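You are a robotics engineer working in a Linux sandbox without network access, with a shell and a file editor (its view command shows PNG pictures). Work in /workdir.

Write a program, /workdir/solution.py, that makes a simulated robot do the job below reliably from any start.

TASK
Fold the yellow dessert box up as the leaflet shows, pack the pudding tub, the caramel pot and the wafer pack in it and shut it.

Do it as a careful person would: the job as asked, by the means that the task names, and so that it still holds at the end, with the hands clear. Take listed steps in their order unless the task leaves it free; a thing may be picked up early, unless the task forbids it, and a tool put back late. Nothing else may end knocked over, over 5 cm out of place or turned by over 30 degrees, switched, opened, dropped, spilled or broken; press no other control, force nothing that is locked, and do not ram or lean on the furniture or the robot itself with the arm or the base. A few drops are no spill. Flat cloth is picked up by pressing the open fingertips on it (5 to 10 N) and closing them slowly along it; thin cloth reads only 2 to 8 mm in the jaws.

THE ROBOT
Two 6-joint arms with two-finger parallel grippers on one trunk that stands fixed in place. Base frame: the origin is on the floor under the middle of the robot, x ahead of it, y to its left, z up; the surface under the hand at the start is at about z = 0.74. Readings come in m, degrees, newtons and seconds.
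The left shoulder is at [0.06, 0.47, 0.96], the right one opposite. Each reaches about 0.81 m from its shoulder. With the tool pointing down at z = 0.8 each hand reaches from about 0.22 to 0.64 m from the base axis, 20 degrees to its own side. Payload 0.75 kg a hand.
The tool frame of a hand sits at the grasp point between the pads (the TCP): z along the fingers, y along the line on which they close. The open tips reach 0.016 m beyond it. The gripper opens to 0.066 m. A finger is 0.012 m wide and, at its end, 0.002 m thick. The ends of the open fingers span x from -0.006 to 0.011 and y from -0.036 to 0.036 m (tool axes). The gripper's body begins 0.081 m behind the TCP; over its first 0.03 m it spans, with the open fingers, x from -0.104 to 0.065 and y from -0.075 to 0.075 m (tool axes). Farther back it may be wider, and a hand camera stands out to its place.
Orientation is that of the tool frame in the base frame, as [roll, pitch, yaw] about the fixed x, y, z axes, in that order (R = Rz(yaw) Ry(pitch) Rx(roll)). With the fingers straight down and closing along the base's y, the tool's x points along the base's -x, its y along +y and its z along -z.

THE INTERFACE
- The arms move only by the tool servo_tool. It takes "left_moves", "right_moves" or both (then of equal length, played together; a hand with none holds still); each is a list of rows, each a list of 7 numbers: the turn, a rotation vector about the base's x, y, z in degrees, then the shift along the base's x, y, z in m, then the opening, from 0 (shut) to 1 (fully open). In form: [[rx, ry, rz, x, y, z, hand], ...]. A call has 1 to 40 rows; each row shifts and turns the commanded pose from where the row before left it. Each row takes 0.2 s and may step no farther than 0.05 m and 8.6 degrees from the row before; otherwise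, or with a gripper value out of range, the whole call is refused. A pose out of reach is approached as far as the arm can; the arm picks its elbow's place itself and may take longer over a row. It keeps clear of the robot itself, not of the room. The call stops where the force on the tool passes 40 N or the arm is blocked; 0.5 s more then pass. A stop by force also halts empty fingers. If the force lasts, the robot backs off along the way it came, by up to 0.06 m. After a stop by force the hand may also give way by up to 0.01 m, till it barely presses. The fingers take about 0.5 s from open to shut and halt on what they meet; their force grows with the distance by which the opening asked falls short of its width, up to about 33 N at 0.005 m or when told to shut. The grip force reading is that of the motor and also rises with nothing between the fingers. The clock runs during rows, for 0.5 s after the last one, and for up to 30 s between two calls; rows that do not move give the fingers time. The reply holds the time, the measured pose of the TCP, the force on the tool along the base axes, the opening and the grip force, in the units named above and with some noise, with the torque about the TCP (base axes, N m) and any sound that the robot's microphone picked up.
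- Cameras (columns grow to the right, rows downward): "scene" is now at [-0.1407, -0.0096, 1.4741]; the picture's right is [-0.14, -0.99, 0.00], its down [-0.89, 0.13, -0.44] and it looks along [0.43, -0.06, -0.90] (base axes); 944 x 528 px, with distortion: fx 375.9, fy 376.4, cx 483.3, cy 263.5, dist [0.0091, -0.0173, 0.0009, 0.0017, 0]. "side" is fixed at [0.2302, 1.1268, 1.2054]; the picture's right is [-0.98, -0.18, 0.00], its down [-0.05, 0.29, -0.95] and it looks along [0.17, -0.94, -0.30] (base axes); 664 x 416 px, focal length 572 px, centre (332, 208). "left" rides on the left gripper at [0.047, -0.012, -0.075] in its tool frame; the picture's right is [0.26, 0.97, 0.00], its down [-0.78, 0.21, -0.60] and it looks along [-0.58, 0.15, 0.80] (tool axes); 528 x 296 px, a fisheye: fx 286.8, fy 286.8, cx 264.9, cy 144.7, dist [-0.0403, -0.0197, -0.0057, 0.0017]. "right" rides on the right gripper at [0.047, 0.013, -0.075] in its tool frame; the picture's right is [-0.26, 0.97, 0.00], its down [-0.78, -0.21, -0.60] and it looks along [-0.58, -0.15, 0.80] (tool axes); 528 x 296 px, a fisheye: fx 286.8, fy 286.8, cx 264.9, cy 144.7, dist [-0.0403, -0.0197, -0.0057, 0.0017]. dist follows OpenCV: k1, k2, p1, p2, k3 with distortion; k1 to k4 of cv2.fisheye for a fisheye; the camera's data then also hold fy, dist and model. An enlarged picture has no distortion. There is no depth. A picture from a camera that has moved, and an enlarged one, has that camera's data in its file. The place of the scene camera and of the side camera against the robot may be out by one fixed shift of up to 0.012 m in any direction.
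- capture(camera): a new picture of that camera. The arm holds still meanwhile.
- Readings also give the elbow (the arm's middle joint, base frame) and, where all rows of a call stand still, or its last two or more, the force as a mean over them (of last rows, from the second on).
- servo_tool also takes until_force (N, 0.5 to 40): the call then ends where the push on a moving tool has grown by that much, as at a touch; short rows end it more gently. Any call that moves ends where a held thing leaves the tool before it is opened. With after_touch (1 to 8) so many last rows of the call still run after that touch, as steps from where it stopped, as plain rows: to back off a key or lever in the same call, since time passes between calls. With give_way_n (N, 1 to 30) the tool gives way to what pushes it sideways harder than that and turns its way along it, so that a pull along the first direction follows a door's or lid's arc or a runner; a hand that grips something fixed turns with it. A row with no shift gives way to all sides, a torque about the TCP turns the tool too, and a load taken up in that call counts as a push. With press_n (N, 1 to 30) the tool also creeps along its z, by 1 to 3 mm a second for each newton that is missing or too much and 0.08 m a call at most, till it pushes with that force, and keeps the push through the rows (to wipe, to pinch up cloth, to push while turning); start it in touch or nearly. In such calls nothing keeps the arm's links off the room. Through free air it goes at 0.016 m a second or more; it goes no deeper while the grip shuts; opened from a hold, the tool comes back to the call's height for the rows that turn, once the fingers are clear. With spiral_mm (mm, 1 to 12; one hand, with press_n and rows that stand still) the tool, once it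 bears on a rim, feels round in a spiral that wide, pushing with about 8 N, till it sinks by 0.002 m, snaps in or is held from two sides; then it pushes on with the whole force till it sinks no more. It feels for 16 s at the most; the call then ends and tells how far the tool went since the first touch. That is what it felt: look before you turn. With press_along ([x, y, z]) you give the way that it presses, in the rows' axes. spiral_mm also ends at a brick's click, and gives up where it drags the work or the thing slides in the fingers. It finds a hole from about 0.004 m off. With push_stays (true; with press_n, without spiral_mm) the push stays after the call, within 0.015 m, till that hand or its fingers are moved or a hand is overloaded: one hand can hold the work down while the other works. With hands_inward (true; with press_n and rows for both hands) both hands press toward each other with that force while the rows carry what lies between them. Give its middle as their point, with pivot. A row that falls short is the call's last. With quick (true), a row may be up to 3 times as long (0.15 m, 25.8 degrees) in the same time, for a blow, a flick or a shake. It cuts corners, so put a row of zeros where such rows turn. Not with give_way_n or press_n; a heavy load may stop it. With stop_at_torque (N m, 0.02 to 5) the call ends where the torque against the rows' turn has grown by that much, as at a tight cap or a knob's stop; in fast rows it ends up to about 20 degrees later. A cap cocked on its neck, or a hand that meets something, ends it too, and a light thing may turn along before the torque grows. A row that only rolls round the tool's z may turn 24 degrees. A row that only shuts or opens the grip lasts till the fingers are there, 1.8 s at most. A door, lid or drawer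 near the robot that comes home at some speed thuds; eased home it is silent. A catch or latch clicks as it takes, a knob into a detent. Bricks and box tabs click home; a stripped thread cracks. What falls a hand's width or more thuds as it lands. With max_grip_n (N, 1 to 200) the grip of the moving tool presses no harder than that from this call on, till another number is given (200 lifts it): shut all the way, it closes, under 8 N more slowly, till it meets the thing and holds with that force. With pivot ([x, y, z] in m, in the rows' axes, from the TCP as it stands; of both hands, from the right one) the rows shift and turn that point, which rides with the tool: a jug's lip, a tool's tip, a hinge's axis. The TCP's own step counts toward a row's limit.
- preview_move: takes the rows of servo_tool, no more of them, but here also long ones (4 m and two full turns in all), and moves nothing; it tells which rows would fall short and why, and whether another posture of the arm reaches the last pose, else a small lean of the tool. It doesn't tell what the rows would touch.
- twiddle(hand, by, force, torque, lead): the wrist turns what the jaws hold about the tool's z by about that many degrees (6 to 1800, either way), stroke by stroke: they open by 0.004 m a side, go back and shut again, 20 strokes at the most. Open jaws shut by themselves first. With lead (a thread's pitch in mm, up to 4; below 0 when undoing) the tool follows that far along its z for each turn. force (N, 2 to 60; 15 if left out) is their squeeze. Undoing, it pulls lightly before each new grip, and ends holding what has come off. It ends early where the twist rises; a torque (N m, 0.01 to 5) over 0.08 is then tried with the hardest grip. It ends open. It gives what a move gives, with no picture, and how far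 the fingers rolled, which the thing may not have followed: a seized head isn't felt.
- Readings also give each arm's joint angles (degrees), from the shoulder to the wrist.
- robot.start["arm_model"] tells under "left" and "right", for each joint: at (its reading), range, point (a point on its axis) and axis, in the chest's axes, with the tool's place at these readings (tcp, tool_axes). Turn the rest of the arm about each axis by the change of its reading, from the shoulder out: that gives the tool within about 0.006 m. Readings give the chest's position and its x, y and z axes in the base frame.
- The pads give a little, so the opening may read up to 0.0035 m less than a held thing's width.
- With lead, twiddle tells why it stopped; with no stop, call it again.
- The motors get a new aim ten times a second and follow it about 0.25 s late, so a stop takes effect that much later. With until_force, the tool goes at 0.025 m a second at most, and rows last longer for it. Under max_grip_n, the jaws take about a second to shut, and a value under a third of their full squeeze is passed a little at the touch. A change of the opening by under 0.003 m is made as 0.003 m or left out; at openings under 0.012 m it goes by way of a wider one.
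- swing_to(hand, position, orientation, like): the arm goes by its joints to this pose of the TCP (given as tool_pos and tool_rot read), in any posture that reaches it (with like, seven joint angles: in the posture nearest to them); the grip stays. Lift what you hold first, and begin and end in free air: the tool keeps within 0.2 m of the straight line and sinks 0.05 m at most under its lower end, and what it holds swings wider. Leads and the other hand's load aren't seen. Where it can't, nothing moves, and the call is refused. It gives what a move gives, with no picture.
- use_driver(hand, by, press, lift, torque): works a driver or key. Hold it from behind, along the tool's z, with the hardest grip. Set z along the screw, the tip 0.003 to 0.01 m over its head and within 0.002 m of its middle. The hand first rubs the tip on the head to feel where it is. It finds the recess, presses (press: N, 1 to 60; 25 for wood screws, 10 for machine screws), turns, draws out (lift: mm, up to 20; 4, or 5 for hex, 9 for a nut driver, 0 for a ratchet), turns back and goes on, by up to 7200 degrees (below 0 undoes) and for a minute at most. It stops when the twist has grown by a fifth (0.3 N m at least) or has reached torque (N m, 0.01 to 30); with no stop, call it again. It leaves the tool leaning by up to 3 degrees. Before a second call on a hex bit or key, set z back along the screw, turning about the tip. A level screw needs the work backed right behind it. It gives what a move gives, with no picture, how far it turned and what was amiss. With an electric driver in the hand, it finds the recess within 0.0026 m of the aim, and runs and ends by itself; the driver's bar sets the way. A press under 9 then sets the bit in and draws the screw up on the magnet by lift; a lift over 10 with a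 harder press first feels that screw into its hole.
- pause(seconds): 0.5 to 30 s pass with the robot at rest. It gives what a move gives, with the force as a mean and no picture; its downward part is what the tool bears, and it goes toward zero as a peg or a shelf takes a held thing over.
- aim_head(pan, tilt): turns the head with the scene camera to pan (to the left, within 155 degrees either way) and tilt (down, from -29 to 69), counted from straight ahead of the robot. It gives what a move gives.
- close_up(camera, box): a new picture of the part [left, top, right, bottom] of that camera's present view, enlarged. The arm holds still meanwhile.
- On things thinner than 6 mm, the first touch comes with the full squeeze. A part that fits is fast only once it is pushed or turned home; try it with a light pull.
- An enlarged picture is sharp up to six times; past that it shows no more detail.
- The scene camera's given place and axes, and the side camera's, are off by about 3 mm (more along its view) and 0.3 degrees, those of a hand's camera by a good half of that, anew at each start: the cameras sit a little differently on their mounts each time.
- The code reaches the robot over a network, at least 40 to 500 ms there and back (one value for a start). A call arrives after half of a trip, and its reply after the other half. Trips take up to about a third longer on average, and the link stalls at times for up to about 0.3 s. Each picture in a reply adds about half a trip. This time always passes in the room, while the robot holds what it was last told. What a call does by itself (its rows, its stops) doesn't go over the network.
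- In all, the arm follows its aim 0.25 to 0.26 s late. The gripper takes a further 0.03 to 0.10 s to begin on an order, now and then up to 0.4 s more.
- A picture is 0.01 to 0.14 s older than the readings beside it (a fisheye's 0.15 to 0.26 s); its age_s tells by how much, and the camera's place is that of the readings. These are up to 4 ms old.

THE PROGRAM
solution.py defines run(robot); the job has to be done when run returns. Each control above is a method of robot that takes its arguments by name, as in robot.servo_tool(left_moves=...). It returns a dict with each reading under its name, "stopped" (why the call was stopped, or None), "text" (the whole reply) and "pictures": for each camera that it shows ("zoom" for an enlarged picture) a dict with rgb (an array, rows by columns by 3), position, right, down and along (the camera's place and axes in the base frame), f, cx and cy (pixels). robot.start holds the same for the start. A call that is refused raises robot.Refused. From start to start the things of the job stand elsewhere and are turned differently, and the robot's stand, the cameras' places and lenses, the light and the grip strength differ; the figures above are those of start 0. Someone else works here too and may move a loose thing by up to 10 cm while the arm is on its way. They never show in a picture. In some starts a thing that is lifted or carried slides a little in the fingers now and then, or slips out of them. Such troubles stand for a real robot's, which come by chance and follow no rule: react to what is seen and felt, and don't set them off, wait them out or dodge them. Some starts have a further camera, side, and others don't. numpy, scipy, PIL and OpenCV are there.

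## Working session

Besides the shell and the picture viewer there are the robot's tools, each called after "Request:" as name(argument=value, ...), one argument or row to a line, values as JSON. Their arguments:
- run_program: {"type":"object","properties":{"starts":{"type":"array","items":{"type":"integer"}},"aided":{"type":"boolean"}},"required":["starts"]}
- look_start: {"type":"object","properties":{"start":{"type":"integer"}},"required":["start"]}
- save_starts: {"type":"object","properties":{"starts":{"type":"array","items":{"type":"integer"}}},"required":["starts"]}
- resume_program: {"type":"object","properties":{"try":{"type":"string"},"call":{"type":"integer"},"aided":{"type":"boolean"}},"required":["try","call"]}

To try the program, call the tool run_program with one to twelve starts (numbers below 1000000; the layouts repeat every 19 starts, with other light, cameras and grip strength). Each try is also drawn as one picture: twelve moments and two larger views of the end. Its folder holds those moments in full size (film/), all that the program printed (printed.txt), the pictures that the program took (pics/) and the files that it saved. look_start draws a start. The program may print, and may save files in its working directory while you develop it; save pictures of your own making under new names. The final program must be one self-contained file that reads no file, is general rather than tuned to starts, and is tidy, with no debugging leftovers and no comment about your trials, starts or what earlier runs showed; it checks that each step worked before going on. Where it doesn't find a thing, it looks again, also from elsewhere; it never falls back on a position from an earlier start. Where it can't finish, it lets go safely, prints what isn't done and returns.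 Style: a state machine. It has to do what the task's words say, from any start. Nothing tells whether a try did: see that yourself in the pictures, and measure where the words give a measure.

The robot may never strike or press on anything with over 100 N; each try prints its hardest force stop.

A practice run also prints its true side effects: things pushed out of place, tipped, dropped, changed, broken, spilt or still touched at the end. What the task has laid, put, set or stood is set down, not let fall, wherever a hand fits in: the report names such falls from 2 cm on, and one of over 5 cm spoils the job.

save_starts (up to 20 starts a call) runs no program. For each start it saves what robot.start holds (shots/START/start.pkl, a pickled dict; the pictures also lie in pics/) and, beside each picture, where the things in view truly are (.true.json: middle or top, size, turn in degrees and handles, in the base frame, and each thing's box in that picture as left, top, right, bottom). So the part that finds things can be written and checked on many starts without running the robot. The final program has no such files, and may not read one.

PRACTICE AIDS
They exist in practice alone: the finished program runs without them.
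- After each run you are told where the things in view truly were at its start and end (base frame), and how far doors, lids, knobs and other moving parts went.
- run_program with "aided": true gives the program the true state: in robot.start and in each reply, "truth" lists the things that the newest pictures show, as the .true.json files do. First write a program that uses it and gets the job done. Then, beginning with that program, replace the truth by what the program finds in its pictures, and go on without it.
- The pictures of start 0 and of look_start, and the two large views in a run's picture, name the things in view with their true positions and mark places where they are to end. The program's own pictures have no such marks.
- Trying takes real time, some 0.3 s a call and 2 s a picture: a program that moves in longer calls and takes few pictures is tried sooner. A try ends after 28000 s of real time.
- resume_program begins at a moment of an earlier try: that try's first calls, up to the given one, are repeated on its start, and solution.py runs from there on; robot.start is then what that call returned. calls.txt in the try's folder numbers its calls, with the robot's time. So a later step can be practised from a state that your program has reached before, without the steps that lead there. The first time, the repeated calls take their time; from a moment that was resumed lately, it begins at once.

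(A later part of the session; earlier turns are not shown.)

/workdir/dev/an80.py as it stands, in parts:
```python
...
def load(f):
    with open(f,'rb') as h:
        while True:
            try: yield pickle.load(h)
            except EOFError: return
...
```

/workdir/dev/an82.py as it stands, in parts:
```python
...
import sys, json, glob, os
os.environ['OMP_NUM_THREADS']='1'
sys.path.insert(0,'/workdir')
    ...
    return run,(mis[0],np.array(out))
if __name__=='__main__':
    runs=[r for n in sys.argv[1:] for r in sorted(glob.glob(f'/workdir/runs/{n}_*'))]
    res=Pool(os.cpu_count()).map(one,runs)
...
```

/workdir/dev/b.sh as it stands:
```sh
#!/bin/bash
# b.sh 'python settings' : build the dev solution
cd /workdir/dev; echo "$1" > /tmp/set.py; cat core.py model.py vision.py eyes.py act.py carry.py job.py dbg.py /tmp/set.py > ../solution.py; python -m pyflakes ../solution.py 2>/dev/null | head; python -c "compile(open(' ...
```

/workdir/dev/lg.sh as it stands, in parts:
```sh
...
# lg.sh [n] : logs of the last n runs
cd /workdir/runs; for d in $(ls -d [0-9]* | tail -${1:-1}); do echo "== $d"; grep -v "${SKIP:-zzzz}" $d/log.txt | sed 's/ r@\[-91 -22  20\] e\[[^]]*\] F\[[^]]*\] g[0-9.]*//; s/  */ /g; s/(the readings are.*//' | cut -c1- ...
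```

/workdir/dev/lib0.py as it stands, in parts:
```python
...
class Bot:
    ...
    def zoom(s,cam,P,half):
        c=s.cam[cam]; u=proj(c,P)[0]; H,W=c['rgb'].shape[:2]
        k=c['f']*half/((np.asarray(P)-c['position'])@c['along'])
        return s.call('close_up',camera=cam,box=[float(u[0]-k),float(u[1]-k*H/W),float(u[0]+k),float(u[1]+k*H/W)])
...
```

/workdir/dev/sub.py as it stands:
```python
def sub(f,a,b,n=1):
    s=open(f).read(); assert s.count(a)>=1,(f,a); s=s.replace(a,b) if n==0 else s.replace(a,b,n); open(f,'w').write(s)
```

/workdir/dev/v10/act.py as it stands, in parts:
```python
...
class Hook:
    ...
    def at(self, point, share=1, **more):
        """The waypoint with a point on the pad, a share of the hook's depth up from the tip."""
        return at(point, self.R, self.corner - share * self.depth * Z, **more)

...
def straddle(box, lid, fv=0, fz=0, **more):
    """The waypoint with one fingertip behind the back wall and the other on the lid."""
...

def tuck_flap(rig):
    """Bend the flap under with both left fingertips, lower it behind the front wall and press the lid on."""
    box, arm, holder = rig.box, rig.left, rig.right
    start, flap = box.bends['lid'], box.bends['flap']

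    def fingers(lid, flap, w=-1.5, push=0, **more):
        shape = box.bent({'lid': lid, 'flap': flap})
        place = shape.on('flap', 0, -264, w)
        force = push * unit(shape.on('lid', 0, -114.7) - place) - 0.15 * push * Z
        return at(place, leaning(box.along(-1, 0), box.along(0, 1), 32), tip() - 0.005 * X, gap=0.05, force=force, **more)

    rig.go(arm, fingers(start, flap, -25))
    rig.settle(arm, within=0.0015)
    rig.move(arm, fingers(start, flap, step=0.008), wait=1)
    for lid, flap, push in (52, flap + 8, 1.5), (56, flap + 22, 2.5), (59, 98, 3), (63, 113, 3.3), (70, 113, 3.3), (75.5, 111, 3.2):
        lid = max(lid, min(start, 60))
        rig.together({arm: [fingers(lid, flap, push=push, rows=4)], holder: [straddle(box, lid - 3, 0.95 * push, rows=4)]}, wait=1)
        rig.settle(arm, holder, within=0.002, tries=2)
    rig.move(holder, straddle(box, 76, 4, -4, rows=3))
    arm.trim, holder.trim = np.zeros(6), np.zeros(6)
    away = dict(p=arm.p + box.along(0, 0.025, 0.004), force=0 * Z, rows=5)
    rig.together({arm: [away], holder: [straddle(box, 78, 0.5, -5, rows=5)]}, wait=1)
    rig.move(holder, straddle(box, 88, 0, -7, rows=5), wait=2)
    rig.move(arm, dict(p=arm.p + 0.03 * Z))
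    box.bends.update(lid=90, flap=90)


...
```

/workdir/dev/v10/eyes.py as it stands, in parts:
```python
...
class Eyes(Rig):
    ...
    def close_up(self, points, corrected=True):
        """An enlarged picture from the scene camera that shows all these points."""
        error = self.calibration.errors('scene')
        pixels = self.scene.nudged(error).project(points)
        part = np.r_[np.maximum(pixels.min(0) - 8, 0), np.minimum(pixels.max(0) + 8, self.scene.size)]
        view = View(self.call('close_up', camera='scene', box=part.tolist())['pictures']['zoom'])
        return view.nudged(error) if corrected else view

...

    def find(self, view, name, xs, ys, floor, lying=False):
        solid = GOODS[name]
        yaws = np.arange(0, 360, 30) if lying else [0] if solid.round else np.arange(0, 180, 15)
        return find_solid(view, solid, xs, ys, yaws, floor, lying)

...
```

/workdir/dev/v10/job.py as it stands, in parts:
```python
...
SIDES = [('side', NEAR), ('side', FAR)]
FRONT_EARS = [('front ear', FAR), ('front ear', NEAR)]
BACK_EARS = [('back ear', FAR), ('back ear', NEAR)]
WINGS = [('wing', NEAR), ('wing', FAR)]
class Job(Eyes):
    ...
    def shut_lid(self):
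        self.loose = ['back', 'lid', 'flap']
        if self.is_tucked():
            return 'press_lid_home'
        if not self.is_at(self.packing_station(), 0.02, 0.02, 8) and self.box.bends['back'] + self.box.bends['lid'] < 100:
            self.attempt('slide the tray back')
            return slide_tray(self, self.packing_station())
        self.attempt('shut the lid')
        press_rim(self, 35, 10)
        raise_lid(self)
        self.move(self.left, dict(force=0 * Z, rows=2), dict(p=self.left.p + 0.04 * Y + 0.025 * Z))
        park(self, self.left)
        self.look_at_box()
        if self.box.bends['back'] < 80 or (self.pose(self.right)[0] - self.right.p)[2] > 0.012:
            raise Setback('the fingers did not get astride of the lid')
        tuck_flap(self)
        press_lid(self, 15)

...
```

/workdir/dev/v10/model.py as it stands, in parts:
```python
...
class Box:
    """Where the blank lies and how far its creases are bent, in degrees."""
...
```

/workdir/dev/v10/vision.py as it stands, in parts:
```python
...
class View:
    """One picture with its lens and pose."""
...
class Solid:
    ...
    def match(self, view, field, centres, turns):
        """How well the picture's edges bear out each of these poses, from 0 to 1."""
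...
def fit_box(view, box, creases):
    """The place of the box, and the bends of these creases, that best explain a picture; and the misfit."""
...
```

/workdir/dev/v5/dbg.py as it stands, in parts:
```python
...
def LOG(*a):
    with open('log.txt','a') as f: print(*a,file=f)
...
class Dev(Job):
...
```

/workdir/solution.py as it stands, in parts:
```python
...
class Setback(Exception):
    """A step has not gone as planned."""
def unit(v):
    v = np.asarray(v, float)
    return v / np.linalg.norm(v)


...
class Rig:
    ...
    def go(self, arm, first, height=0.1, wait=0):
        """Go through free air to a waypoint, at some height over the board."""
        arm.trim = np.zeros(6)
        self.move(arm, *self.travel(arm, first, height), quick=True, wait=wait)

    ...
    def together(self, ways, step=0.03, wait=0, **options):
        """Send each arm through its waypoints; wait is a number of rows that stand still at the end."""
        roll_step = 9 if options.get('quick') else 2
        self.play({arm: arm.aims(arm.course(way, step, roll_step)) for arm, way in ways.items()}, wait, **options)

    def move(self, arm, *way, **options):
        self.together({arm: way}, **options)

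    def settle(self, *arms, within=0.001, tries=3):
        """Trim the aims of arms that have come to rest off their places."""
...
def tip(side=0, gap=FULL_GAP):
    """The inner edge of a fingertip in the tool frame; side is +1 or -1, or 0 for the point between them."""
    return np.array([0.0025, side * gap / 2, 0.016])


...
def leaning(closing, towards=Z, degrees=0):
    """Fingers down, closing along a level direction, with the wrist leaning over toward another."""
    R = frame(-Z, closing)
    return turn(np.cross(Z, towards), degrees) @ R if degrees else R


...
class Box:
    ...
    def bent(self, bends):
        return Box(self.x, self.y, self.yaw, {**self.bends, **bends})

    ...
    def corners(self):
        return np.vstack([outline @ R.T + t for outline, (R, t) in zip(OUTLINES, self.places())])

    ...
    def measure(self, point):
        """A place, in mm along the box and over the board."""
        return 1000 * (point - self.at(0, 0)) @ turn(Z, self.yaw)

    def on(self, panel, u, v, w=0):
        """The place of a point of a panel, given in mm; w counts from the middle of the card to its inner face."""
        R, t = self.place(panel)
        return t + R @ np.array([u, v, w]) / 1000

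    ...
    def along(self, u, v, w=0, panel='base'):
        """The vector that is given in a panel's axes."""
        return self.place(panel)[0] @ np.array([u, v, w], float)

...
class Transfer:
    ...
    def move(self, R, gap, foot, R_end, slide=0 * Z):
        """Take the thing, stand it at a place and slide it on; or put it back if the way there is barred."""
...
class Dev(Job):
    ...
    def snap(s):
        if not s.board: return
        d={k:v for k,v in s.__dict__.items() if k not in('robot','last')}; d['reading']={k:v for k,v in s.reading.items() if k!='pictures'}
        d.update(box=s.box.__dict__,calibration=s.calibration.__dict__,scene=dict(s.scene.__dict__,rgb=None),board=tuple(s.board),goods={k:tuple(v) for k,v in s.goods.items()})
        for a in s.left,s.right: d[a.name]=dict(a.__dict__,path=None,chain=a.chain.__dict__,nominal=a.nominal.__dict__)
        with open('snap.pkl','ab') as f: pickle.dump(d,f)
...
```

```bash
cd /workdir/dev; for s in 247 255; do echo == $s; grep "cal bias" ../runs/122_start$s/log.txt | tail -1; tac ../runs/122_start$s/log.txt | sed '/\] pack/q' | tac | cut -c1-170; done
```

```text
== 247
   cal bias [-0.1 -0.3]
[412] pack 0.393 -0.005 -0.5  B=33 L=20 Fl=57 Wn=95 Wf=91
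     waf(0.437,-0.018) s0.76 d[-0.5  0.2] car(0.386,-0.030) s0.53 d[-0.4 -0.4] pud(0.343,-0.009) s0.79 d[-0.7  0.2]
   .419 l@[ 0 59 53] e[-1 -1 -1] F[-2  0 14] g59.5 box 0.392 0.000 -1 B33
   .422 l@[ 0 59 53] e[-2 -1 -1] F[ 0 -1 14] g59.5 r@[  0 -57 102] e[ 1  0 -1] F[-6 -8  2] g65.7 box 0.392 0.000 -1 B83 L38 Fl56
   .424 l@[ 0 59 53] e[-2 -1 -1] F[ 0 -1 15] g59.5 r@[  0 -80  59] e[1 2 1] F[2 1 4] g65.7 box 0.392 0.000 -1 B85 L37 Fl56
   .426 l@[ 0 59 53] e[-1  0 -1] F[-1  0 15] g59.8 r@[  0 -50  55] e[ 0 -3 -5] F[-2 -3 -5] g65.4 box 0.393 0.002 0 B91 L45 Fl56
   .428 l@[ 0 99 78] e[ 0 -3 -4] F[ 9 -7 -5] g59.8 r@[  0 -50  55] e[ 0  0 -1] F[-1 -1 -4] g65.7 box 0.393 0.011 1 B90 L35 Fl56
[429] shut_lid 0.392 0.014 0.9  B=88 L=36 Fl=54
   .436 l@[  0  22 157] e[1 0 5] F[ 1 -1  3] g49.9 r@[ -1 -68  55] e[0 2 1] F[ 1  0 -3] g65.7 box 0.393 0.019 1 B86 L33 Fl59
   .438 l@[  0  47 123] e[ 0 -2  5] F[ 6 -4  2] g49.9 r@[  0 -50  55] e[-3  3 -1] F[-5 -6  4] g65.7 box 0.393 0.021 1 B91 L46 Fl75
   .442 l@[  0  48 109] e[-1 -2  2] F[-1  1  8] g49.9 r@[  0 -48  54] e[-1  0  1] F[ 0 -1 -5] g65.7 box 0.393 0.019 1 B82 L62 Fl79
   .446 l@[ 0 43 96] e[ 1  2 -2] F[-8 12  4] g49.9 r@[  0 -47  53] e[ 2 -6 -3] F[-2 -7 -4] g66.0 box 0.396 0.010 1 B84 L70 Fl86
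   .450 l@[ 0 40 86] e[-5 -3 -1] F[-6 10  2] g49.9 r@[  0 -46  52] e[0 6 8] F[ 1 -4 -2] g65.4 box 0.394 0.024 1 B86 L56 Fl141
   .454 l@[ 0 43 72] e[ 0  1 -1] F[1 2 0] g49.9 r@[  0 -44  50] e[-1  0  1] F[ -6 -10   6] g65.4 box 0.393 0.018 1 B86 L71 Fl136
   .456 l@[ 0 45 61] e[ 2  4 -2] F[0 5 2] g49.9 r@[  0 -42  48] e[ 0 -1 -1] F[ -8 -14   9] g65.4 box 0.395 0.017 1 B87 L76 Fl130
   .460 l@[ 0 45 61] e[ 3  4 -2] F[ 2  8 -7] g49.9 r@[  0 -41  46] e[ 2 -2  2] F[ -4 -14  16] g65.1 box 0.397 0.017 1 B88 L75 Fl130
   .462 l@[ 0 70 65] e[-1  2 -1] F[ 8 -7 -3] g49.9 r@[  0 -40  45] e[-1 -4 -8] F[-3 -3  5] g65.7 box 0.395 0.016 2 B88 L89 Fl90
   .464 l@[ 0 70 65] e[-1  2  0] F[ 7 -6 -3] g49.9 r@[  0 -38  41] e[ 3 -5 -3] F[ -6 -10   9] g65.7 box 0.398 0.016 2 B91 L92 Fl88
   .466 l@[ 0 70 95] e[ 1  2 -1] F[-1  1 -5] g49.9 r@[  0 -38  41] e[ 3 -5 -4] F[-6 -9 10] g65.7 box 0.398 0.016 2 B91 L92 Fl88
   .470 l@[ 0 42 49] e[-1  0 -2] F[ 4 -8 15] g49.3 r@[  0 -38  41] e[ 3 -5 -4] F[-4 -7  8] g66.0 box 0.398 0.017 2 B91 L92 Fl88
   .472 l@[ 0 42 49] e[-1  1 -2] F[ 5 -7 17] g49.3 r@[  0 -55  82] e[ 3 -4 -4] F[ 8  8 -3] g65.7 box 0.398 0.017 2 B91 L92 Fl88
   .475 l@[ 0 42 61] e[ 0 -2  1] F[ 5 -4 -4] g49.9 box 0.398 0.017 2 L95 Fl85
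   .477 l@[  0  61 102] e[ 0 -1 -2] F[ 9 -8 -3] g49.9 box 0.398 0.017 2 L95 Fl85
[478] shut_lid 0.398 0.018 1.5  B=85 L=93 Fl=80/85
END done 479 1517
== 255
   cal bias [ 1.4 -2.1]
[389] pack 0.392 -0.004 -0.3  B=35 L=16 Fl=55 Wn=92 Wf=94
     waf(0.438,-0.019) s0.71 d[1.6 0.5] car(0.390,-0.031) s0.56 d[0.6 0.4] pud(0.343,-0.009) s0.80 d[1.2 1.1]
   .397 l@[ 0 59 53] e[0 1 2] F[-1 -2 13] g60.1 box 0.389 -0.003 0 B35
   .400 l@[ 0 59 53] e[0 1 2] F[ 1 -2 13] g60.1 r@[  0 -59 102] e[-3  4  1] F[-7 -8  2] g65.7 box 0.389 -0.002 0 B88 L32 Fl57
   .402 l@[ 0 59 53] e[0 1 2] F[ 1 -3 14] g60.1 r@[  0 -81  59] e[-2  4  0] F[-1  0  4] g65.7 box 0.388 -0.002 0 B90 L30 Fl56
   .404 l@[ 0 59 53] e[0 2 2] F[ 1 -2 16] g60.2 r@[  0 -50  55] e[-4  0 -3] F[ 0 -4 -5] g65.7 box 0.389 -0.001 0 B91 L48 Fl56
   .406 l@[ 0 99 78] e[2 1 1] F[ 8 -6 -5] g60.3 r@[  0 -50  55] e[-3  2  0] F[ 0 -2 -3] g65.8 box 0.388 0.003 0 B91 L44 Fl56
[407] shut_lid 0.391 0.005 0.5  B=90 L=42 Fl=58
   .414 l@[  0  38 140] e[ 4 -1  3] F[1 0 4] g50.3 r@[  0 -59  55] e[-4  4  2] F[ 1  0 -3] g65.7 box 0.388 0.009 1 B90 L39 Fl64
   .416 l@[  0  50 117] e[ 3 -3  3] F[0 1 5] g50.3 r@[  0 -50  55] e[-5  4 -1] F[-6 -5  3] g65.7 box 0.388 0.009 1 B91 L49 Fl75
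   .420 l@[  0  50 103] e[-1 -1  2] F[2 1 5] g50.3 r@[  0 -48  54] e[-1 -1  0] F[ 1 -3 -5] g66.0 box 0.387 0.006 1 B86 L59 Fl80
   .423 l@[ 0 46 92] e[-1 -1 -1] F[-6 10  4] g50.3 r@[  0 -47  53] e[ 1 -2  2] F[-1 -4 -4] g66.0 box 0.389 0.008 1 B83 L63 Fl106
   .427 l@[ 0 42 82] e[-2 -1  1] F[-4  7  2] g50.3 r@[  0 -46  52] e[2 2 4] F[ 1 -5  0] g65.9 box 0.390 0.010 1 B88 L58 Fl129
   .431 l@[ 0 45 68] e[ 0  0 -1] F[1 2 2] g50.3 r@[  0 -44  50] e[-2  0  0] F[-3 -8  4] g66.0 box 0.386 0.006 1 B89 L68 Fl127
   .435 l@[ 0 47 57] e[ 0  2 -3] F[2 2 1] g50.3 r@[  0 -42  48] e[ 0  0 -4] F[ -7 -11  10] g66.0 box 0.387 0.005 1 B88 L78 Fl127
   .439 l@[ 0 47 57] e[2 1 0] F[ 1  6 -5] g50.3 r@[  0 -41  46] e[ 0 -3  0] F[ -6 -12  12] g65.3 box 0.387 0.003 0 B89 L77 Fl127
   .441 l@[ 0 72 61] e[-1 -1  0] F[ 8 -8 -4] g50.3 r@[  0 -40  45] e[-3 -3 -7] F[-4 -5  4] g65.7 box 0.385 0.004 1 B87 L89 Fl90
   .443 l@[ 0 72 61] e[-2 -1 -1] F[ 6 -6 -5] g50.3 r@[  0 -38  41] e[-1 -5 -5] F[-1 -2  8] g65.7 box 0.387 0.004 1 B91 L92 Fl88
   .445 l@[ 0 72 91] e[-2  1 -2] F[ 0 -2 -4] g50.3 r@[  0 -38  41] e[-1 -5 -5] F[-2 -3  8] g65.7 box 0.387 0.005 1 B91 L92 Fl88
   .448 l@[ 0 42 49] e[-2  0 -2] F[ 3 -8 16] g49.8 r@[  0 -38  41] e[-1 -4 -5] F[-2 -2  6] g65.9 box 0.387 0.005 1 B91 L92 Fl88
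   .450 l@[ 0 42 49] e[-2  0 -2] F[ 0 -5 16] g49.9 r@[  0 -55  82] e[-1 -3 -2] F[ 8  8 -3] g65.7 box 0.387 0.005 1 B91 L92 Fl88
   .453 l@[ 0 42 61] e[-1 -3  1] F[ 7 -6 -3] g50.3 box 0.387 0.005 1 L94 Fl85
   .455 l@[  0  61 102] e[-3  0 -3] F[ 3 -4 -4] g50.3 box 0.387 0.005 1 L94 Fl85
[456] shut_lid 0.390 0.005 0.9 d[1.2 2.1] B=85 L=95 Fl=68/85
END done 457 1478
```

```bash
cd /workdir/dev; sed -n '/^class Likeness/,/^def fit_box/p' vision.py; sed -n '/^def lid_is_flush/,$p' vision.py; ls ../runs/122_start247/pics/*zoom.png | tail -21 | sed 's/.*\///' | tr '\n' ' '; python mont.py 4 460 $(ls ../runs/122_start247/pics/*zoom.png | tail -15 | head -8)
```

```text
class Likeness:
    """How well a shape of the box explains the yellow faces and the dark cut edges in a picture."""

    def __init__(self, view):
        self.view, self.scale = view, view.f[0] / np.linalg.norm(view.p - [0.42, -0.1, BOARD_TOP]) / 1000
        rgb = cv2.GaussianBlur(view.rgb, (0, 0), 0.6)
        card = np.clip((yellowness(rgb) / (rgb[..., 0] + 12) - 0.38) / 0.2, -1, 1)
        self.card = cv2.resize(card * np.clip((rgb[..., 0] - 35) / 40, 0, 1), None, fx=0.5, fy=0.5, interpolation=cv2.INTER_AREA)
        around = cv2.morphologyEx(rgb[..., 0], cv2.MORPH_CLOSE, np.ones((int(2.5 * self.scale) * 2 + 1,) * 2))
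        dark = np.maximum((around - rgb[..., 0]) / (around + 40) - 0.06, 0)
        self.dark = {blur: cv2.GaussianBlur(dark, (0, 0), blur * self.scale) * blur for blur in (1.2, 2.5)}

    def cover(self, places):
        mask = np.zeros(self.card.shape, np.uint8)
        faces = [outline @ R.T + t + 0.0015 * R[:, 2] * np.sign((self.view.p - t) @ R[:, 2]) for outline, (R, t) in zip(OUTLINES, places)]
        pixels = np.int32((self.view.project(np.vstack(faces)) - 0.5) * 8 + 0.5)
        for corners in np.split(pixels, np.cumsum([len(face) for face in faces])[:-1]):
            cv2.fillPoly(mask, [corners], 1, shift=4)
        return mask

    def score(self, box, blur):
        """The area in square mm that speaks for this shape."""
        places = box.places()
        R, t = map(np.array, zip(*places))
        points = np.einsum('nij,nj->ni', R[EDGE_PANEL], EDGE_PLACE) + t[EDGE_PANEL]
        facing = np.einsum('nij,nj->ni', R[EDGE_PANEL], EDGE_OUT) @ unit(self.view.p - box.at(0, -60))
        points, facing = points[facing > 0.1], facing[facing > 0.1]
        local, eye = (points - t[:, None]) @ R, (self.view.p - t[:, None]) @ R
        share = local[..., 2:] / (local[..., 2:] - eye[..., 2:] + 1e-9)
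        behind = (local[..., 2] * np.sign(eye[..., 2]) < -0.001) & (panel_at(local + share * (eye - local)) == np.arange(len(R))[:, None])
        dark = sample(self.dark[blur], self.view.project(points))
        return (self.card * self.cover(places)).sum() * 4 / self.scale ** 2 + 60 * (dark * np.minimum(facing, 0.5) * 2) @ ~behind.any(0)

    def misfit(self, box):
        """The share of the yellow near the box that lies outside this shape, and of the shape that is not yellow."""
        cover = self.cover(box.places())
        near = cv2.dilate(cover, np.ones((int(15 * self.scale),) * 2))
        return np.array([((self.card > 0.5) & (near > cover)).sum(), ((self.card < -0.5) & (cover > 0)).sum()]) / max(cover.sum(), 1)


def fit_box(view, box, creases):
def lid_is_flush(view, box):
    """Whether a lid that is sunk between the walls explains a picture better than one that is a little ajar."""
    likeness = Likeness(view)

    def score(ajar):
        bends, place = {**box.bends, 'back': 87.5, 'lid': 93.5 - ajar, 'flap': 86 + ajar}, np.array([box.x, box.y, box.yaw])
        for step in 1, 0.4:
            best, place = climb(lambda places: np.array([likeness.score(Box(*p, bends), 1.2) for p in places]),
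                                place, step * np.array([0.001, 0.001, 0.5]))
        return best

    return score(0) > max(score(5), score(9), score(14))
474_zoom.png 476_zoom.png 478_zoom.png 481_zoom.png 483_zoom.png 489_zoom.png 491_zoom.png 495_zoom.png 499_zoom.png 503_zoom.png 507_zoom.png 509_zoom.png 513_zoom.png 515_zoom.png 517_zoom.png 519_zoom.png 523_zoom.png 525_zoom.png 529_zoom.png 531_zoom.png 533_zoom.png 
```

View /tmp/m.png

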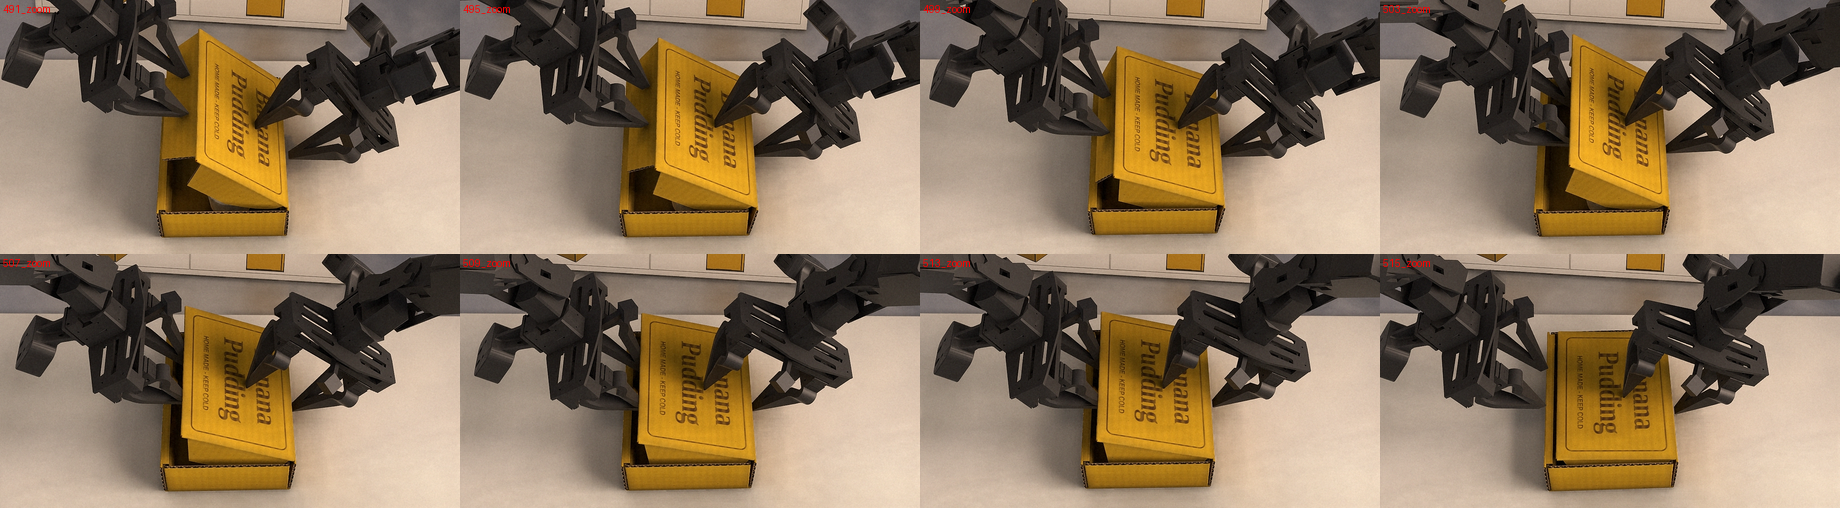

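```bash
cd /workdir/dev; cat > an83.py <<'E'
# does the box fit tell a flap that is under from one that sticks out, with both hands in view?
import sys, json, glob, os, re
os.environ['OMP_NUM_THREADS']='1'
exec(open('/workdir/dev/final_v10.txt').read())
from multiprocessing import Pool
def view(f):
    d=json.load(open(f[:-4]+'.json')); d['rgb']=cv2.imread(f)[...,::-1]; return View(d)
def cases(run):
    lines=open(run+'/log.txt').read().split('\n'); zs=sorted(glob.glob(run+'/pics/*zoom.png'),key=lambda f:int(os.path.basename(f).split('_')[0]))
    ls=[l for l in lines if re.match(r'   \.\d+|\[\d+\] shut',l)]
    for l,f in zip(ls[::-1],zs[::-1]):
        m=re.search(r'l@\[ *\S+ +(\d+) +(\d+)\].*r@.*box (\S+) (\S+) (\S+) B(\d+) L(\d+) Fl(\d+)',l)
        if m and 35<int(m[1])<58 and 64<int(m[2])<112: yield f,[float(x) for x in m.groups()[2:]]
def one(c):
    f,t=c; v=view(f)
    bends={**dict.fromkeys(SIDES+FRONT_EARS+BACK_EARS+WINGS,90),'front':90,'rim':85,'inner':95,'back':90,'lid':63,'flap':113}
    box,mis=fit_box(v,Box(t[0]+0.002,t[1]-0.003,t[2],bends),['back','lid','flap'])
    return f[14:].replace('pics/',''),t[3:],[round(box.bends[k]) for k in('back','lid','flap')],np.round(mis,3),np.round([box.x-t[0],box.y-t[1]],3)
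if __name__=='__main__':
    cs=[c for n in sys.argv[1:] for r in sorted(glob.glob(f'/workdir/runs/{n}_*')) for c in cases(r)]
    cs+=[('/workdir/runs/120_start247/pics/489_zoom.png',[.395,.012,4,84.5,71,69]),('/workdir/runs/121_start255/pics/497_zoom.png',[.399,.003,2,85.6,78,73])]
    for r in Pool(2).map(one,cs): print(*r)
E
timeout 560 python an83.py 122 089 2>&1 | tail -30
```

```text
122_start247/507_zoom.png [86.0, 71.0, 136.0] [85, 72, 113] [0.001 0.011] [-0.004  0.001]
122_start247/503_zoom.png [86.0, 56.0, 141.0] [84, 60, 122] [0.002 0.011] [-0.005  0.001]
122_start247/499_zoom.png [84.0, 70.0, 86.0] [84, 71, 89] [0.002 0.003] [-0.004  0.   ]
122_start247/495_zoom.png [82.0, 62.0, 79.0] [81, 64, 80] [0.001 0.008] [-0.004  0.001]
122_start255/482_zoom.png [89.0, 68.0, 127.0] [88, 70, 113] [0.002 0.002] [-0.004 -0.   ]
122_start255/478_zoom.png [88.0, 58.0, 129.0] [86, 61, 128] [0.002 0.   ] [-0.004  0.   ]
122_start255/474_zoom.png [83.0, 63.0, 106.0] [81, 65, 107] [0.002 0.   ] [-0.004  0.   ]
122_start255/471_zoom.png [86.0, 59.0, 80.0] [86, 61, 75] [0.003 0.001] [-0.006  0.   ]
089_start143/591_zoom.png [89.0, 65.0, 135.0] [85, 77, 103] [0.003 0.003] [ 0.006 -0.003]
089_start143/587_zoom.png [86.0, 62.0, 128.0] [85, 68, 112] [0.002 0.002] [0.005 0.002]
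089_start143/583_zoom.png [84.0, 67.0, 95.0] [84, 63, 120] [0.004 0.   ] [0.005 0.003]
089_start143/579_zoom.png [86.0, 57.0, 76.0] [80, 69, 93] [0.004 0.001] [ 0.007 -0.003]
089_start146/529_zoom.png [88.0, 68.0, 132.0] [84, 81, 94] [0.003 0.014] [ 0.012 -0.008]
089_start146/524_zoom.png [85.0, 63.0, 122.0] [85, 70, 108] [0.005 0.015] [ 0.011 -0.007]
089_start146/520_zoom.png [83.0, 66.0, 100.0] [82, 65, 116] [0.006 0.01 ] [ 0.014 -0.005]
089_start146/516_zoom.png [86.0, 59.0, 82.0] [81, 68, 97] [0.008 0.007] [ 0.014 -0.007]
089_start151/536_zoom.png [87.0, 75.0, 126.0] [85, 78, 99] [0.004 0.   ] [ 0.007 -0.   ]
089_start151/532_zoom.png [89.0, 56.0, 136.0] [85, 78, 105] [0.002 0.   ] [-0.001 -0.006]
089_start151/528_zoom.png [84.0, 68.0, 92.0] [88, 56, 124] [0.004 0.   ] [0.002 0.006]
089_start151/524_zoom.png [83.0, 62.0, 88.0] [82, 70, 90] [0.002 0.   ] [ 0.006 -0.012]
120_start247/489_zoom.png [84.5, 71, 69] [85, 73, 69] [0.001 0.007] [-0.003  0.   ]
121_start255/497_zoom.png [85.6, 78, 73] [85, 81, 72] [0.003 0.003] [-0.004 -0.   ]
```

```bash
cd /workdir/dev; cat > /tmp/ed.py <<'E'
from sub import sub
s=open('act.py').read()
a=s.index('def tuck_flap(rig):'); b=s.index("    rig.move(holder, straddle(box, 76, 4, -4, rows=3))")
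s=s[:a]+'''def on_flap(box, lid, flap, out, w=-1.5, push=0, **more):
    """The waypoint with both left fingertips on the flap, some mm out from its crease, pushing toward the lid's hinge."""
    shape = box.bent({'lid': lid, 'flap': flap})
    place = shape.on('flap', 0, -238 - out, w)
    force = push * unit(shape.on('lid', 0, -114.7) - place) - 0.15 * push * Z
    return at(place, leaning(box.along(-1, 0), box.along(0, 1), 32), tip(), gap=0.05, force=force, **more)


def lower_lid(rig, lid, flap, out, push):
    """Bring the lid and the flap to these bends between both hands."""
    box = rig.box
    rig.together({rig.left: [on_flap(box, lid, flap, out, push=push, rows=4)],
                  rig.right: [straddle(box, lid - 3, 0.95 * push, rows=4)]}, wait=1)
    rig.settle(rig.left, rig.right, within=0.002, tries=2)


def bend_flap_under(rig):
    """Push near the flap's edge. Near its crease, the lid would give way before the flap does."""
    box, arm = rig.box, rig.left
    start, flap = box.bends['lid'], box.bends['flap']
    rig.go(arm, on_flap(box, start, flap, 33, -25))
    rig.settle(arm, within=0.0015)
    rig.move(arm, on_flap(box, start, flap, 33, step=0.008), wait=1)
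    for lid, *rest in BEND(flap):
        lower_lid(rig, max(lid, min(start, 60)), *rest)


BEND=lambda flap:((52, flap + 10, 33, 1.5), (56, flap + 26, 33, 2.5), (59, 100, 32, 3), (63, 114, 29, 3.3))


def tuck_flap(rig):
    """Lower the bent flap behind the front wall and press the lid on."""
    box, arm, holder = rig.box, rig.left, rig.right
    lower_lid(rig, 70, 119, 25, 3.3)
    lower_lid(rig, 75.5, 119, 22.5, 3.2)
'''+s[b:]
open('act.py','w').write(s)
sub('job.py','''        tuck_flap(self)
''','''        bend_flap_under(self)
        if self.flap_bend() < 84:
            raise Setback('the flap did not bend under the lid')
        tuck_flap(self)
''')
sub('eyes.py','''    def find(self, view''','''    def flap_bend(self):
        """How far the flap is bent while both hands hold the lid half shut."""
        expected = self.box.bent({'back': 87, 'lid': 63, 'flap': 113})
        return fit_box(self.close_up(self.box.corners()), expected, self.loose)[0].bends['flap']

    def find(self, view''')
E
PYTHONPATH=. python /tmp/ed.py; ./b.sh "pass"; cat > /tmp/t.py <<'E'
import sys; sys.path.insert(0,'/workdir')
from solution import *
box=Box(0.39,0,0,{'back':90})
def old(lid,flap):
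    w=at(box.bent({'lid':lid,'flap':flap}).on('flap',0,-264,-1.5),leaning(box.along(-1,0),box.along(0,1),32),tip()-0.005*X); return box.measure(w['p']+w['R']@tip())[1:]
def new(*a): w=on_flap(box,*a); return box.measure(w['p']+w['R']@tip())[1:]
for o,n in zip(((42,57),(52,65),(56,79),(59,98),(63,113),(70,113),(75.5,111)),((42,57,33),*[b[:3] for b in BEND(57)],(70,119,25),(75.5,119,22.5))):
    print(o,old(*o),n,new(*n))
import pickle
for r in '122_start247','122_start255':
    f=open(f'/workdir/runs/{r}/snap.pkl','rb'); L=[]
    try:
        while True: d=pickle.load(f); L.append((d['n'],d['state'],d['reading']['time']))
    except EOFError: print(L[-3:])
E
python /tmp/t.py; sed -n 409,413p ../runs/122_start247/calls.txt; sed -n 386,390p ../runs/122_start255/calls.txt
```

```text
(42, 57) [ 37.6 141.3] (42, 57, 33) [ 48.7 137.5]
(52, 65) [ 50.2 117.7] (52, 67, 33) [ 60.2 110.8]
(56, 79) [ 50.8 103.9] (56, 83, 33) [58.4 94.6]
(59, 98) [46.4 92.4] (59, 100, 32) [52.  83.8]
(63, 113) [42.3 82.4] (63, 114, 29) [46.3 76.7]
(70, 113) [45.2 68.4] (70, 119, 25) [46.8 66.8]
(75.5, 111) [47.1 57.1] (75.5, 119, 22.5) [48.6 58.3]
[(381, 'pack', 934.6), (412, 'pack', 994.9), (478, 'shut_lid', 1096.8)]
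[(359, 'pack', 889.8), (389, 'pack', 941.0), (456, 'shut_lid', 1039.8)]
409 985.2 s servo_tool
410 989.0 s servo_tool
411 990.9 s servo_tool
412 994.9 s servo_tool
413 995.0 s close_up
386 932.5 s servo_tool
387 935.1 s servo_tool
388 937.0 s servo_tool
389 941.0 s servo_tool
390 941.1 s close_up
```

```bash
cd /workdir/dev; sed -i 's/lower_lid(rig, 70, 119, 25, 3.3)/lower_lid(rig, 70, 123, 24, 3.3)/; s/lower_lid(rig, 75.5, 119, 22.5, 3.2)/lower_lid(rig, 75.5, 122, 24, 3.2)/; s/(63, 114, 29, 3.3))$/(63, 118, 28, 3.3))/' act.py; cat > tuckset.py <<'E'
WATCH=('shut_lid',); STOP='press_lid_home'; RESUME=[('122_start247',412),('122_start255',389)]
_on=on_flap
def on_flap(box,lid,flap,out,*a,**k):
    w=_on(box,lid,flap,out,*a,**k)
    if flap<102 and TRY[0]<=BAD: w['p']=w['p']+box.along(0,*OFF)/1000
    return w
TRY=[0]; BAD=1
_bend=bend_flap_under
def bend_flap_under(rig): TRY[0]+=1; _bend(rig)
_fb=Dev.flap_bend
def _fb2(s): v=_fb(s); LOG('  flap_bend',round(v)); return v
Dev.flap_bend=_fb2
E
cat > tl.sh <<'E'
#!/bin/bash
sed 's/ g[0-9.]*//g; s/ F\[[^]]*\]//g; s/  */ /g' /workdir/runs/$1/log.txt | grep -v "waf(" | cut -c1-150
E
chmod +x tl.sh; ./b.sh "$(cat tuckset.py; echo 'OFF=(-7,3)')"
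```

```text
(no output)
```

Request:
resume_program(
  try="122_start247",
  call=412,
  aided=true,
)

```text
start 247: the program ran to its end; ended at 1102 s after 70 calls; force stops 0; side effects: none; picture: runs/123_start247/film.png
truly, at the start (base frame, m): yellow dessert box middle [0.397, -0.026, 0.757], turned 180.0 degrees; pudding tub middle [0.434, 0.217, 0.772], turned -55.0 degrees; yellow dessert box inside top [0.397, -0.028, 0.759], turned 180.0 degrees; caramel pot middle [0.306, 0.31, 0.772], turned 4.0 degrees; wafer pack middle [0.524, 0.146, 0.772], turned -74.0 degrees; yellow dessert box back wall middle [0.396, -0.117, 0.757], turned to -0.0 degrees (shut 90.0, open 0.0); yellow dessert box right side middle [0.281, -0.025, 0.757], turned to 0.0 degrees (shut 90.0, open 0.0); yellow dessert box right back ear middle [0.28, -0.115, 0.757], turned to 0.0 degrees (shut 90.0, open 0.0); white prep board middle [0.397, -0.028, 0.748], turned -90.0 degrees; yellow dessert box front wall middle [0.397, 0.065, 0.757], turned to -0.0 degrees (shut 90.0, open 0.0); yellow dessert box lid middle [0.395, -0.202, 0.757], turned to 0.0 degrees (shut 90.0, open 0.0); yellow dessert box right front ear middle [0.282, 0.067, 0.757], turned to -0.0 degrees (shut 90.0, open 0.0); yellow dessert box right lid wing middle [0.29, -0.204, 0.757], turned to 0.0 degrees (shut 90.0, open 0.0); yellow dessert box wall top middle [0.398, 0.092, 0.757], turned to -0.0 degrees (shut 90.0, open 0.0); yellow dessert box left side middle [0.512, -0.027, 0.757], turned to 0.0 degrees (shut 90.0, open 0.0); yellow dessert box left back ear middle [0.511, -0.117, 0.757], turned to 0.0 degrees (shut 90.0, open 0.0)
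truly, at the end (base frame, m): yellow dessert box middle [0.395, 0.003, 0.757], turned -178.0 degrees; pudding tub middle [0.347, -0.002, 0.775], turned -54.0 degrees; yellow dessert box inside top [0.395, 0.001, 0.759], turned -178.0 degrees; caramel pot middle [0.391, -0.021, 0.775], turned 5.0 degrees; wafer pack middle [0.441, -0.008, 0.775], turned -87.0 degrees; yellow dessert box wall top middle [0.393, 0.067, 0.806], turned to 87.8 degrees (shut 90.0, open 0.0); yellow dessert box right front ear middle [0.331, 0.065, 0.782], turned to 89.6 degrees (shut 90.0, open 0.0); yellow dessert box right back ear middle [0.333, -0.062, 0.782], turned to 89.4 degrees (shut 90.0, open 0.0); yellow dessert box front wall middle [0.393, 0.07, 0.782], turned to 89.4 degrees (shut 90.0, open 0.0); yellow dessert box back wall middle [0.397, -0.064, 0.782], turned to 87.5 degrees (shut 90.0, open 0.0); yellow dessert box inner wall middle [0.394, 0.063, 0.782], turned to 91.4 degrees (shut 90.0, open 0.0); yellow dessert box lid flap middle [0.394, 0.058, 0.782], turned to 85.4 degrees (shut 90.0, open 0.0); yellow dessert box left front ear middle [0.456, 0.068, 0.782], turned to 89.6 degrees (shut 90.0, open 0.0)
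truly, parts that move: yellow dessert box back wall turns from 90 (shut) to 0 (open) degrees: -0 at the start, -3.4 to 90.7 on the way, 87.5 at the end; yellow dessert box right side turns from 90 (shut) to 0 (open) degrees: 0 at the start, -0.1 to 146.6 on the way, 89.7 at the end; yellow dessert box right back ear turns from 90 (shut) to 0 (open) degrees: 0 at the start, -27.3 to 170.5 on the way, 89.4 at the end; yellow dessert box front wall turns from 90 (shut) to 0 (open) degrees: -0 at the start, -0 to 91.1 on the way, 89.4 at the end; yellow dessert box lid turns from 90 (shut) to 0 (open) degrees: 0 at the start, -0.1 to 94.3 on the way, 94.3 at the end; yellow dessert box right front ear turns from 90 (shut) to 0 (open) degrees: -0 at the start, -27.4 to 141.2 on the way, 89.6 at the end; yellow dessert box right lid wing turns from 90 (shut) to 0 (open) degrees: 0 at the start, -0.5 to 172 on the way, 93.1 at the end; yellow dessert box wall top turns from 90 (shut) to 0 (open) degrees: -0 at the start, -0 to 96.5 on the way, 87.8 at the end
The box is folded, packed and shut.
done 482 {}
```

```bash
cd /workdir/dev; ./tl.sh 123_start247
```

```text
[412] pack 0.393 -0.004 -0.2 B=29/34 L=24/19 Fl=57 Wn=98/95 Wf=89/93
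 .419 l@[ 0 59 53] e[ 0 -1 1] box 0.392 -0.005 -1 B34
 .422 l@[ 0 59 53] e[ 0 -2 1] r@[ 0 -54 100] e[ 2 1 -2] box 0.392 -0.004 -1 B87 L40 Fl56
 .424 l@[ 0 59 53] e[ 0 -2 2] r@[ 0 -79 58] e[ 1 2 -1] box 0.392 -0.004 -1 B90 L37 Fl56
 .426 l@[ 0 59 53] e[-1 -2 2] r@[ 0 -49 55] e[ 1 -3 -4] box 0.392 -0.003 0 B91 L51 Fl56
 .428 l@[ 0 99 78] e[-1 -4 -3] r@[ 0 -49 55] e[ 0 0 -1] box 0.391 0.001 1 B91 L46 Fl56
[429] shut_lid 0.391 0.004 1.2 B=89 L=46 Fl=59
 .436 l@[ 0 45 134] e[1 2 3] r@[ 1 -58 55] e[0 2 1] box 0.391 0.006 1 B91 L43 Fl60
 .438 l@[ 0 50 116] e[-1 -2 3] r@[ 0 -50 55] e[-1 2 -1] box 0.391 0.006 1 B91 L50 Fl72
 .442 l@[ 0 49 100] e[0 0 0] r@[ 0 -48 54] e[-1 -1 -2] box 0.392 0.005 1 B83 L65 Fl87
 .446 l@[ 0 43 89] e[ 0 0 -1] r@[ 0 -47 53] e[ 3 -1 2] box 0.396 0.007 1 B83 L62 Fl115
 .450 l@[ 0 43 80] e[-4 -3 -1] r@[ 0 -46 52] e[-2 4 6] box 0.392 0.009 1 B90 L54 Fl133
 flap_bend 116
 .455 l@[ 0 44 70] e[1 3 1] r@[ 0 -44 50] e[-1 0 1] box 0.393 0.004 2 B90 L66 Fl129
 .459 l@[ 0 46 60] e[ 2 2 -3] r@[ 0 -42 48] e[ 1 -2 -1] box 0.395 0.004 1 B88 L75 Fl129
 .463 l@[ 0 46 60] e[ 1 3 -3] r@[ 0 -41 46] e[ 2 -1 2] box 0.394 0.004 2 B89 L76 Fl128
 .465 l@[ 0 71 64] e[ 0 1 -1] r@[ 0 -40 45] e[ 0 -4 -7] box 0.391 0.002 2 B87 L90 Fl89
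 .467 l@[ 0 71 64] e[0 1 0] r@[ 0 -38 41] e[ 3 -6 -4] box 0.396 0.002 2 B91 L92 Fl88
 .469 l@[ 0 71 94] e[ 1 2 -2] r@[ 0 -38 41] e[ 4 -6 -4] box 0.396 0.002 2 B91 L92 Fl88
 .473 l@[ 0 42 49] e[-1 0 -2] r@[ 0 -38 41] e[ 3 -6 -4] box 0.396 0.003 2 B91 L92 Fl88
 .475 l@[ 0 42 49] e[ 0 0 -1] r@[ 0 -55 82] e[ 3 -5 -5] box 0.396 0.003 2 B91 L92 Fl88
 .478 l@[ 0 42 61] e[ 0 -3 2] box 0.395 0.003 2 L94 Fl85
 .480 l@[ 0 61 102] e[ 0 -2 -2] box 0.395 0.003 2 L94 Fl85
[481] shut_lid 0.395 0.004 1.8 B=85 L=93 Fl=82/85
END done 482 207
```

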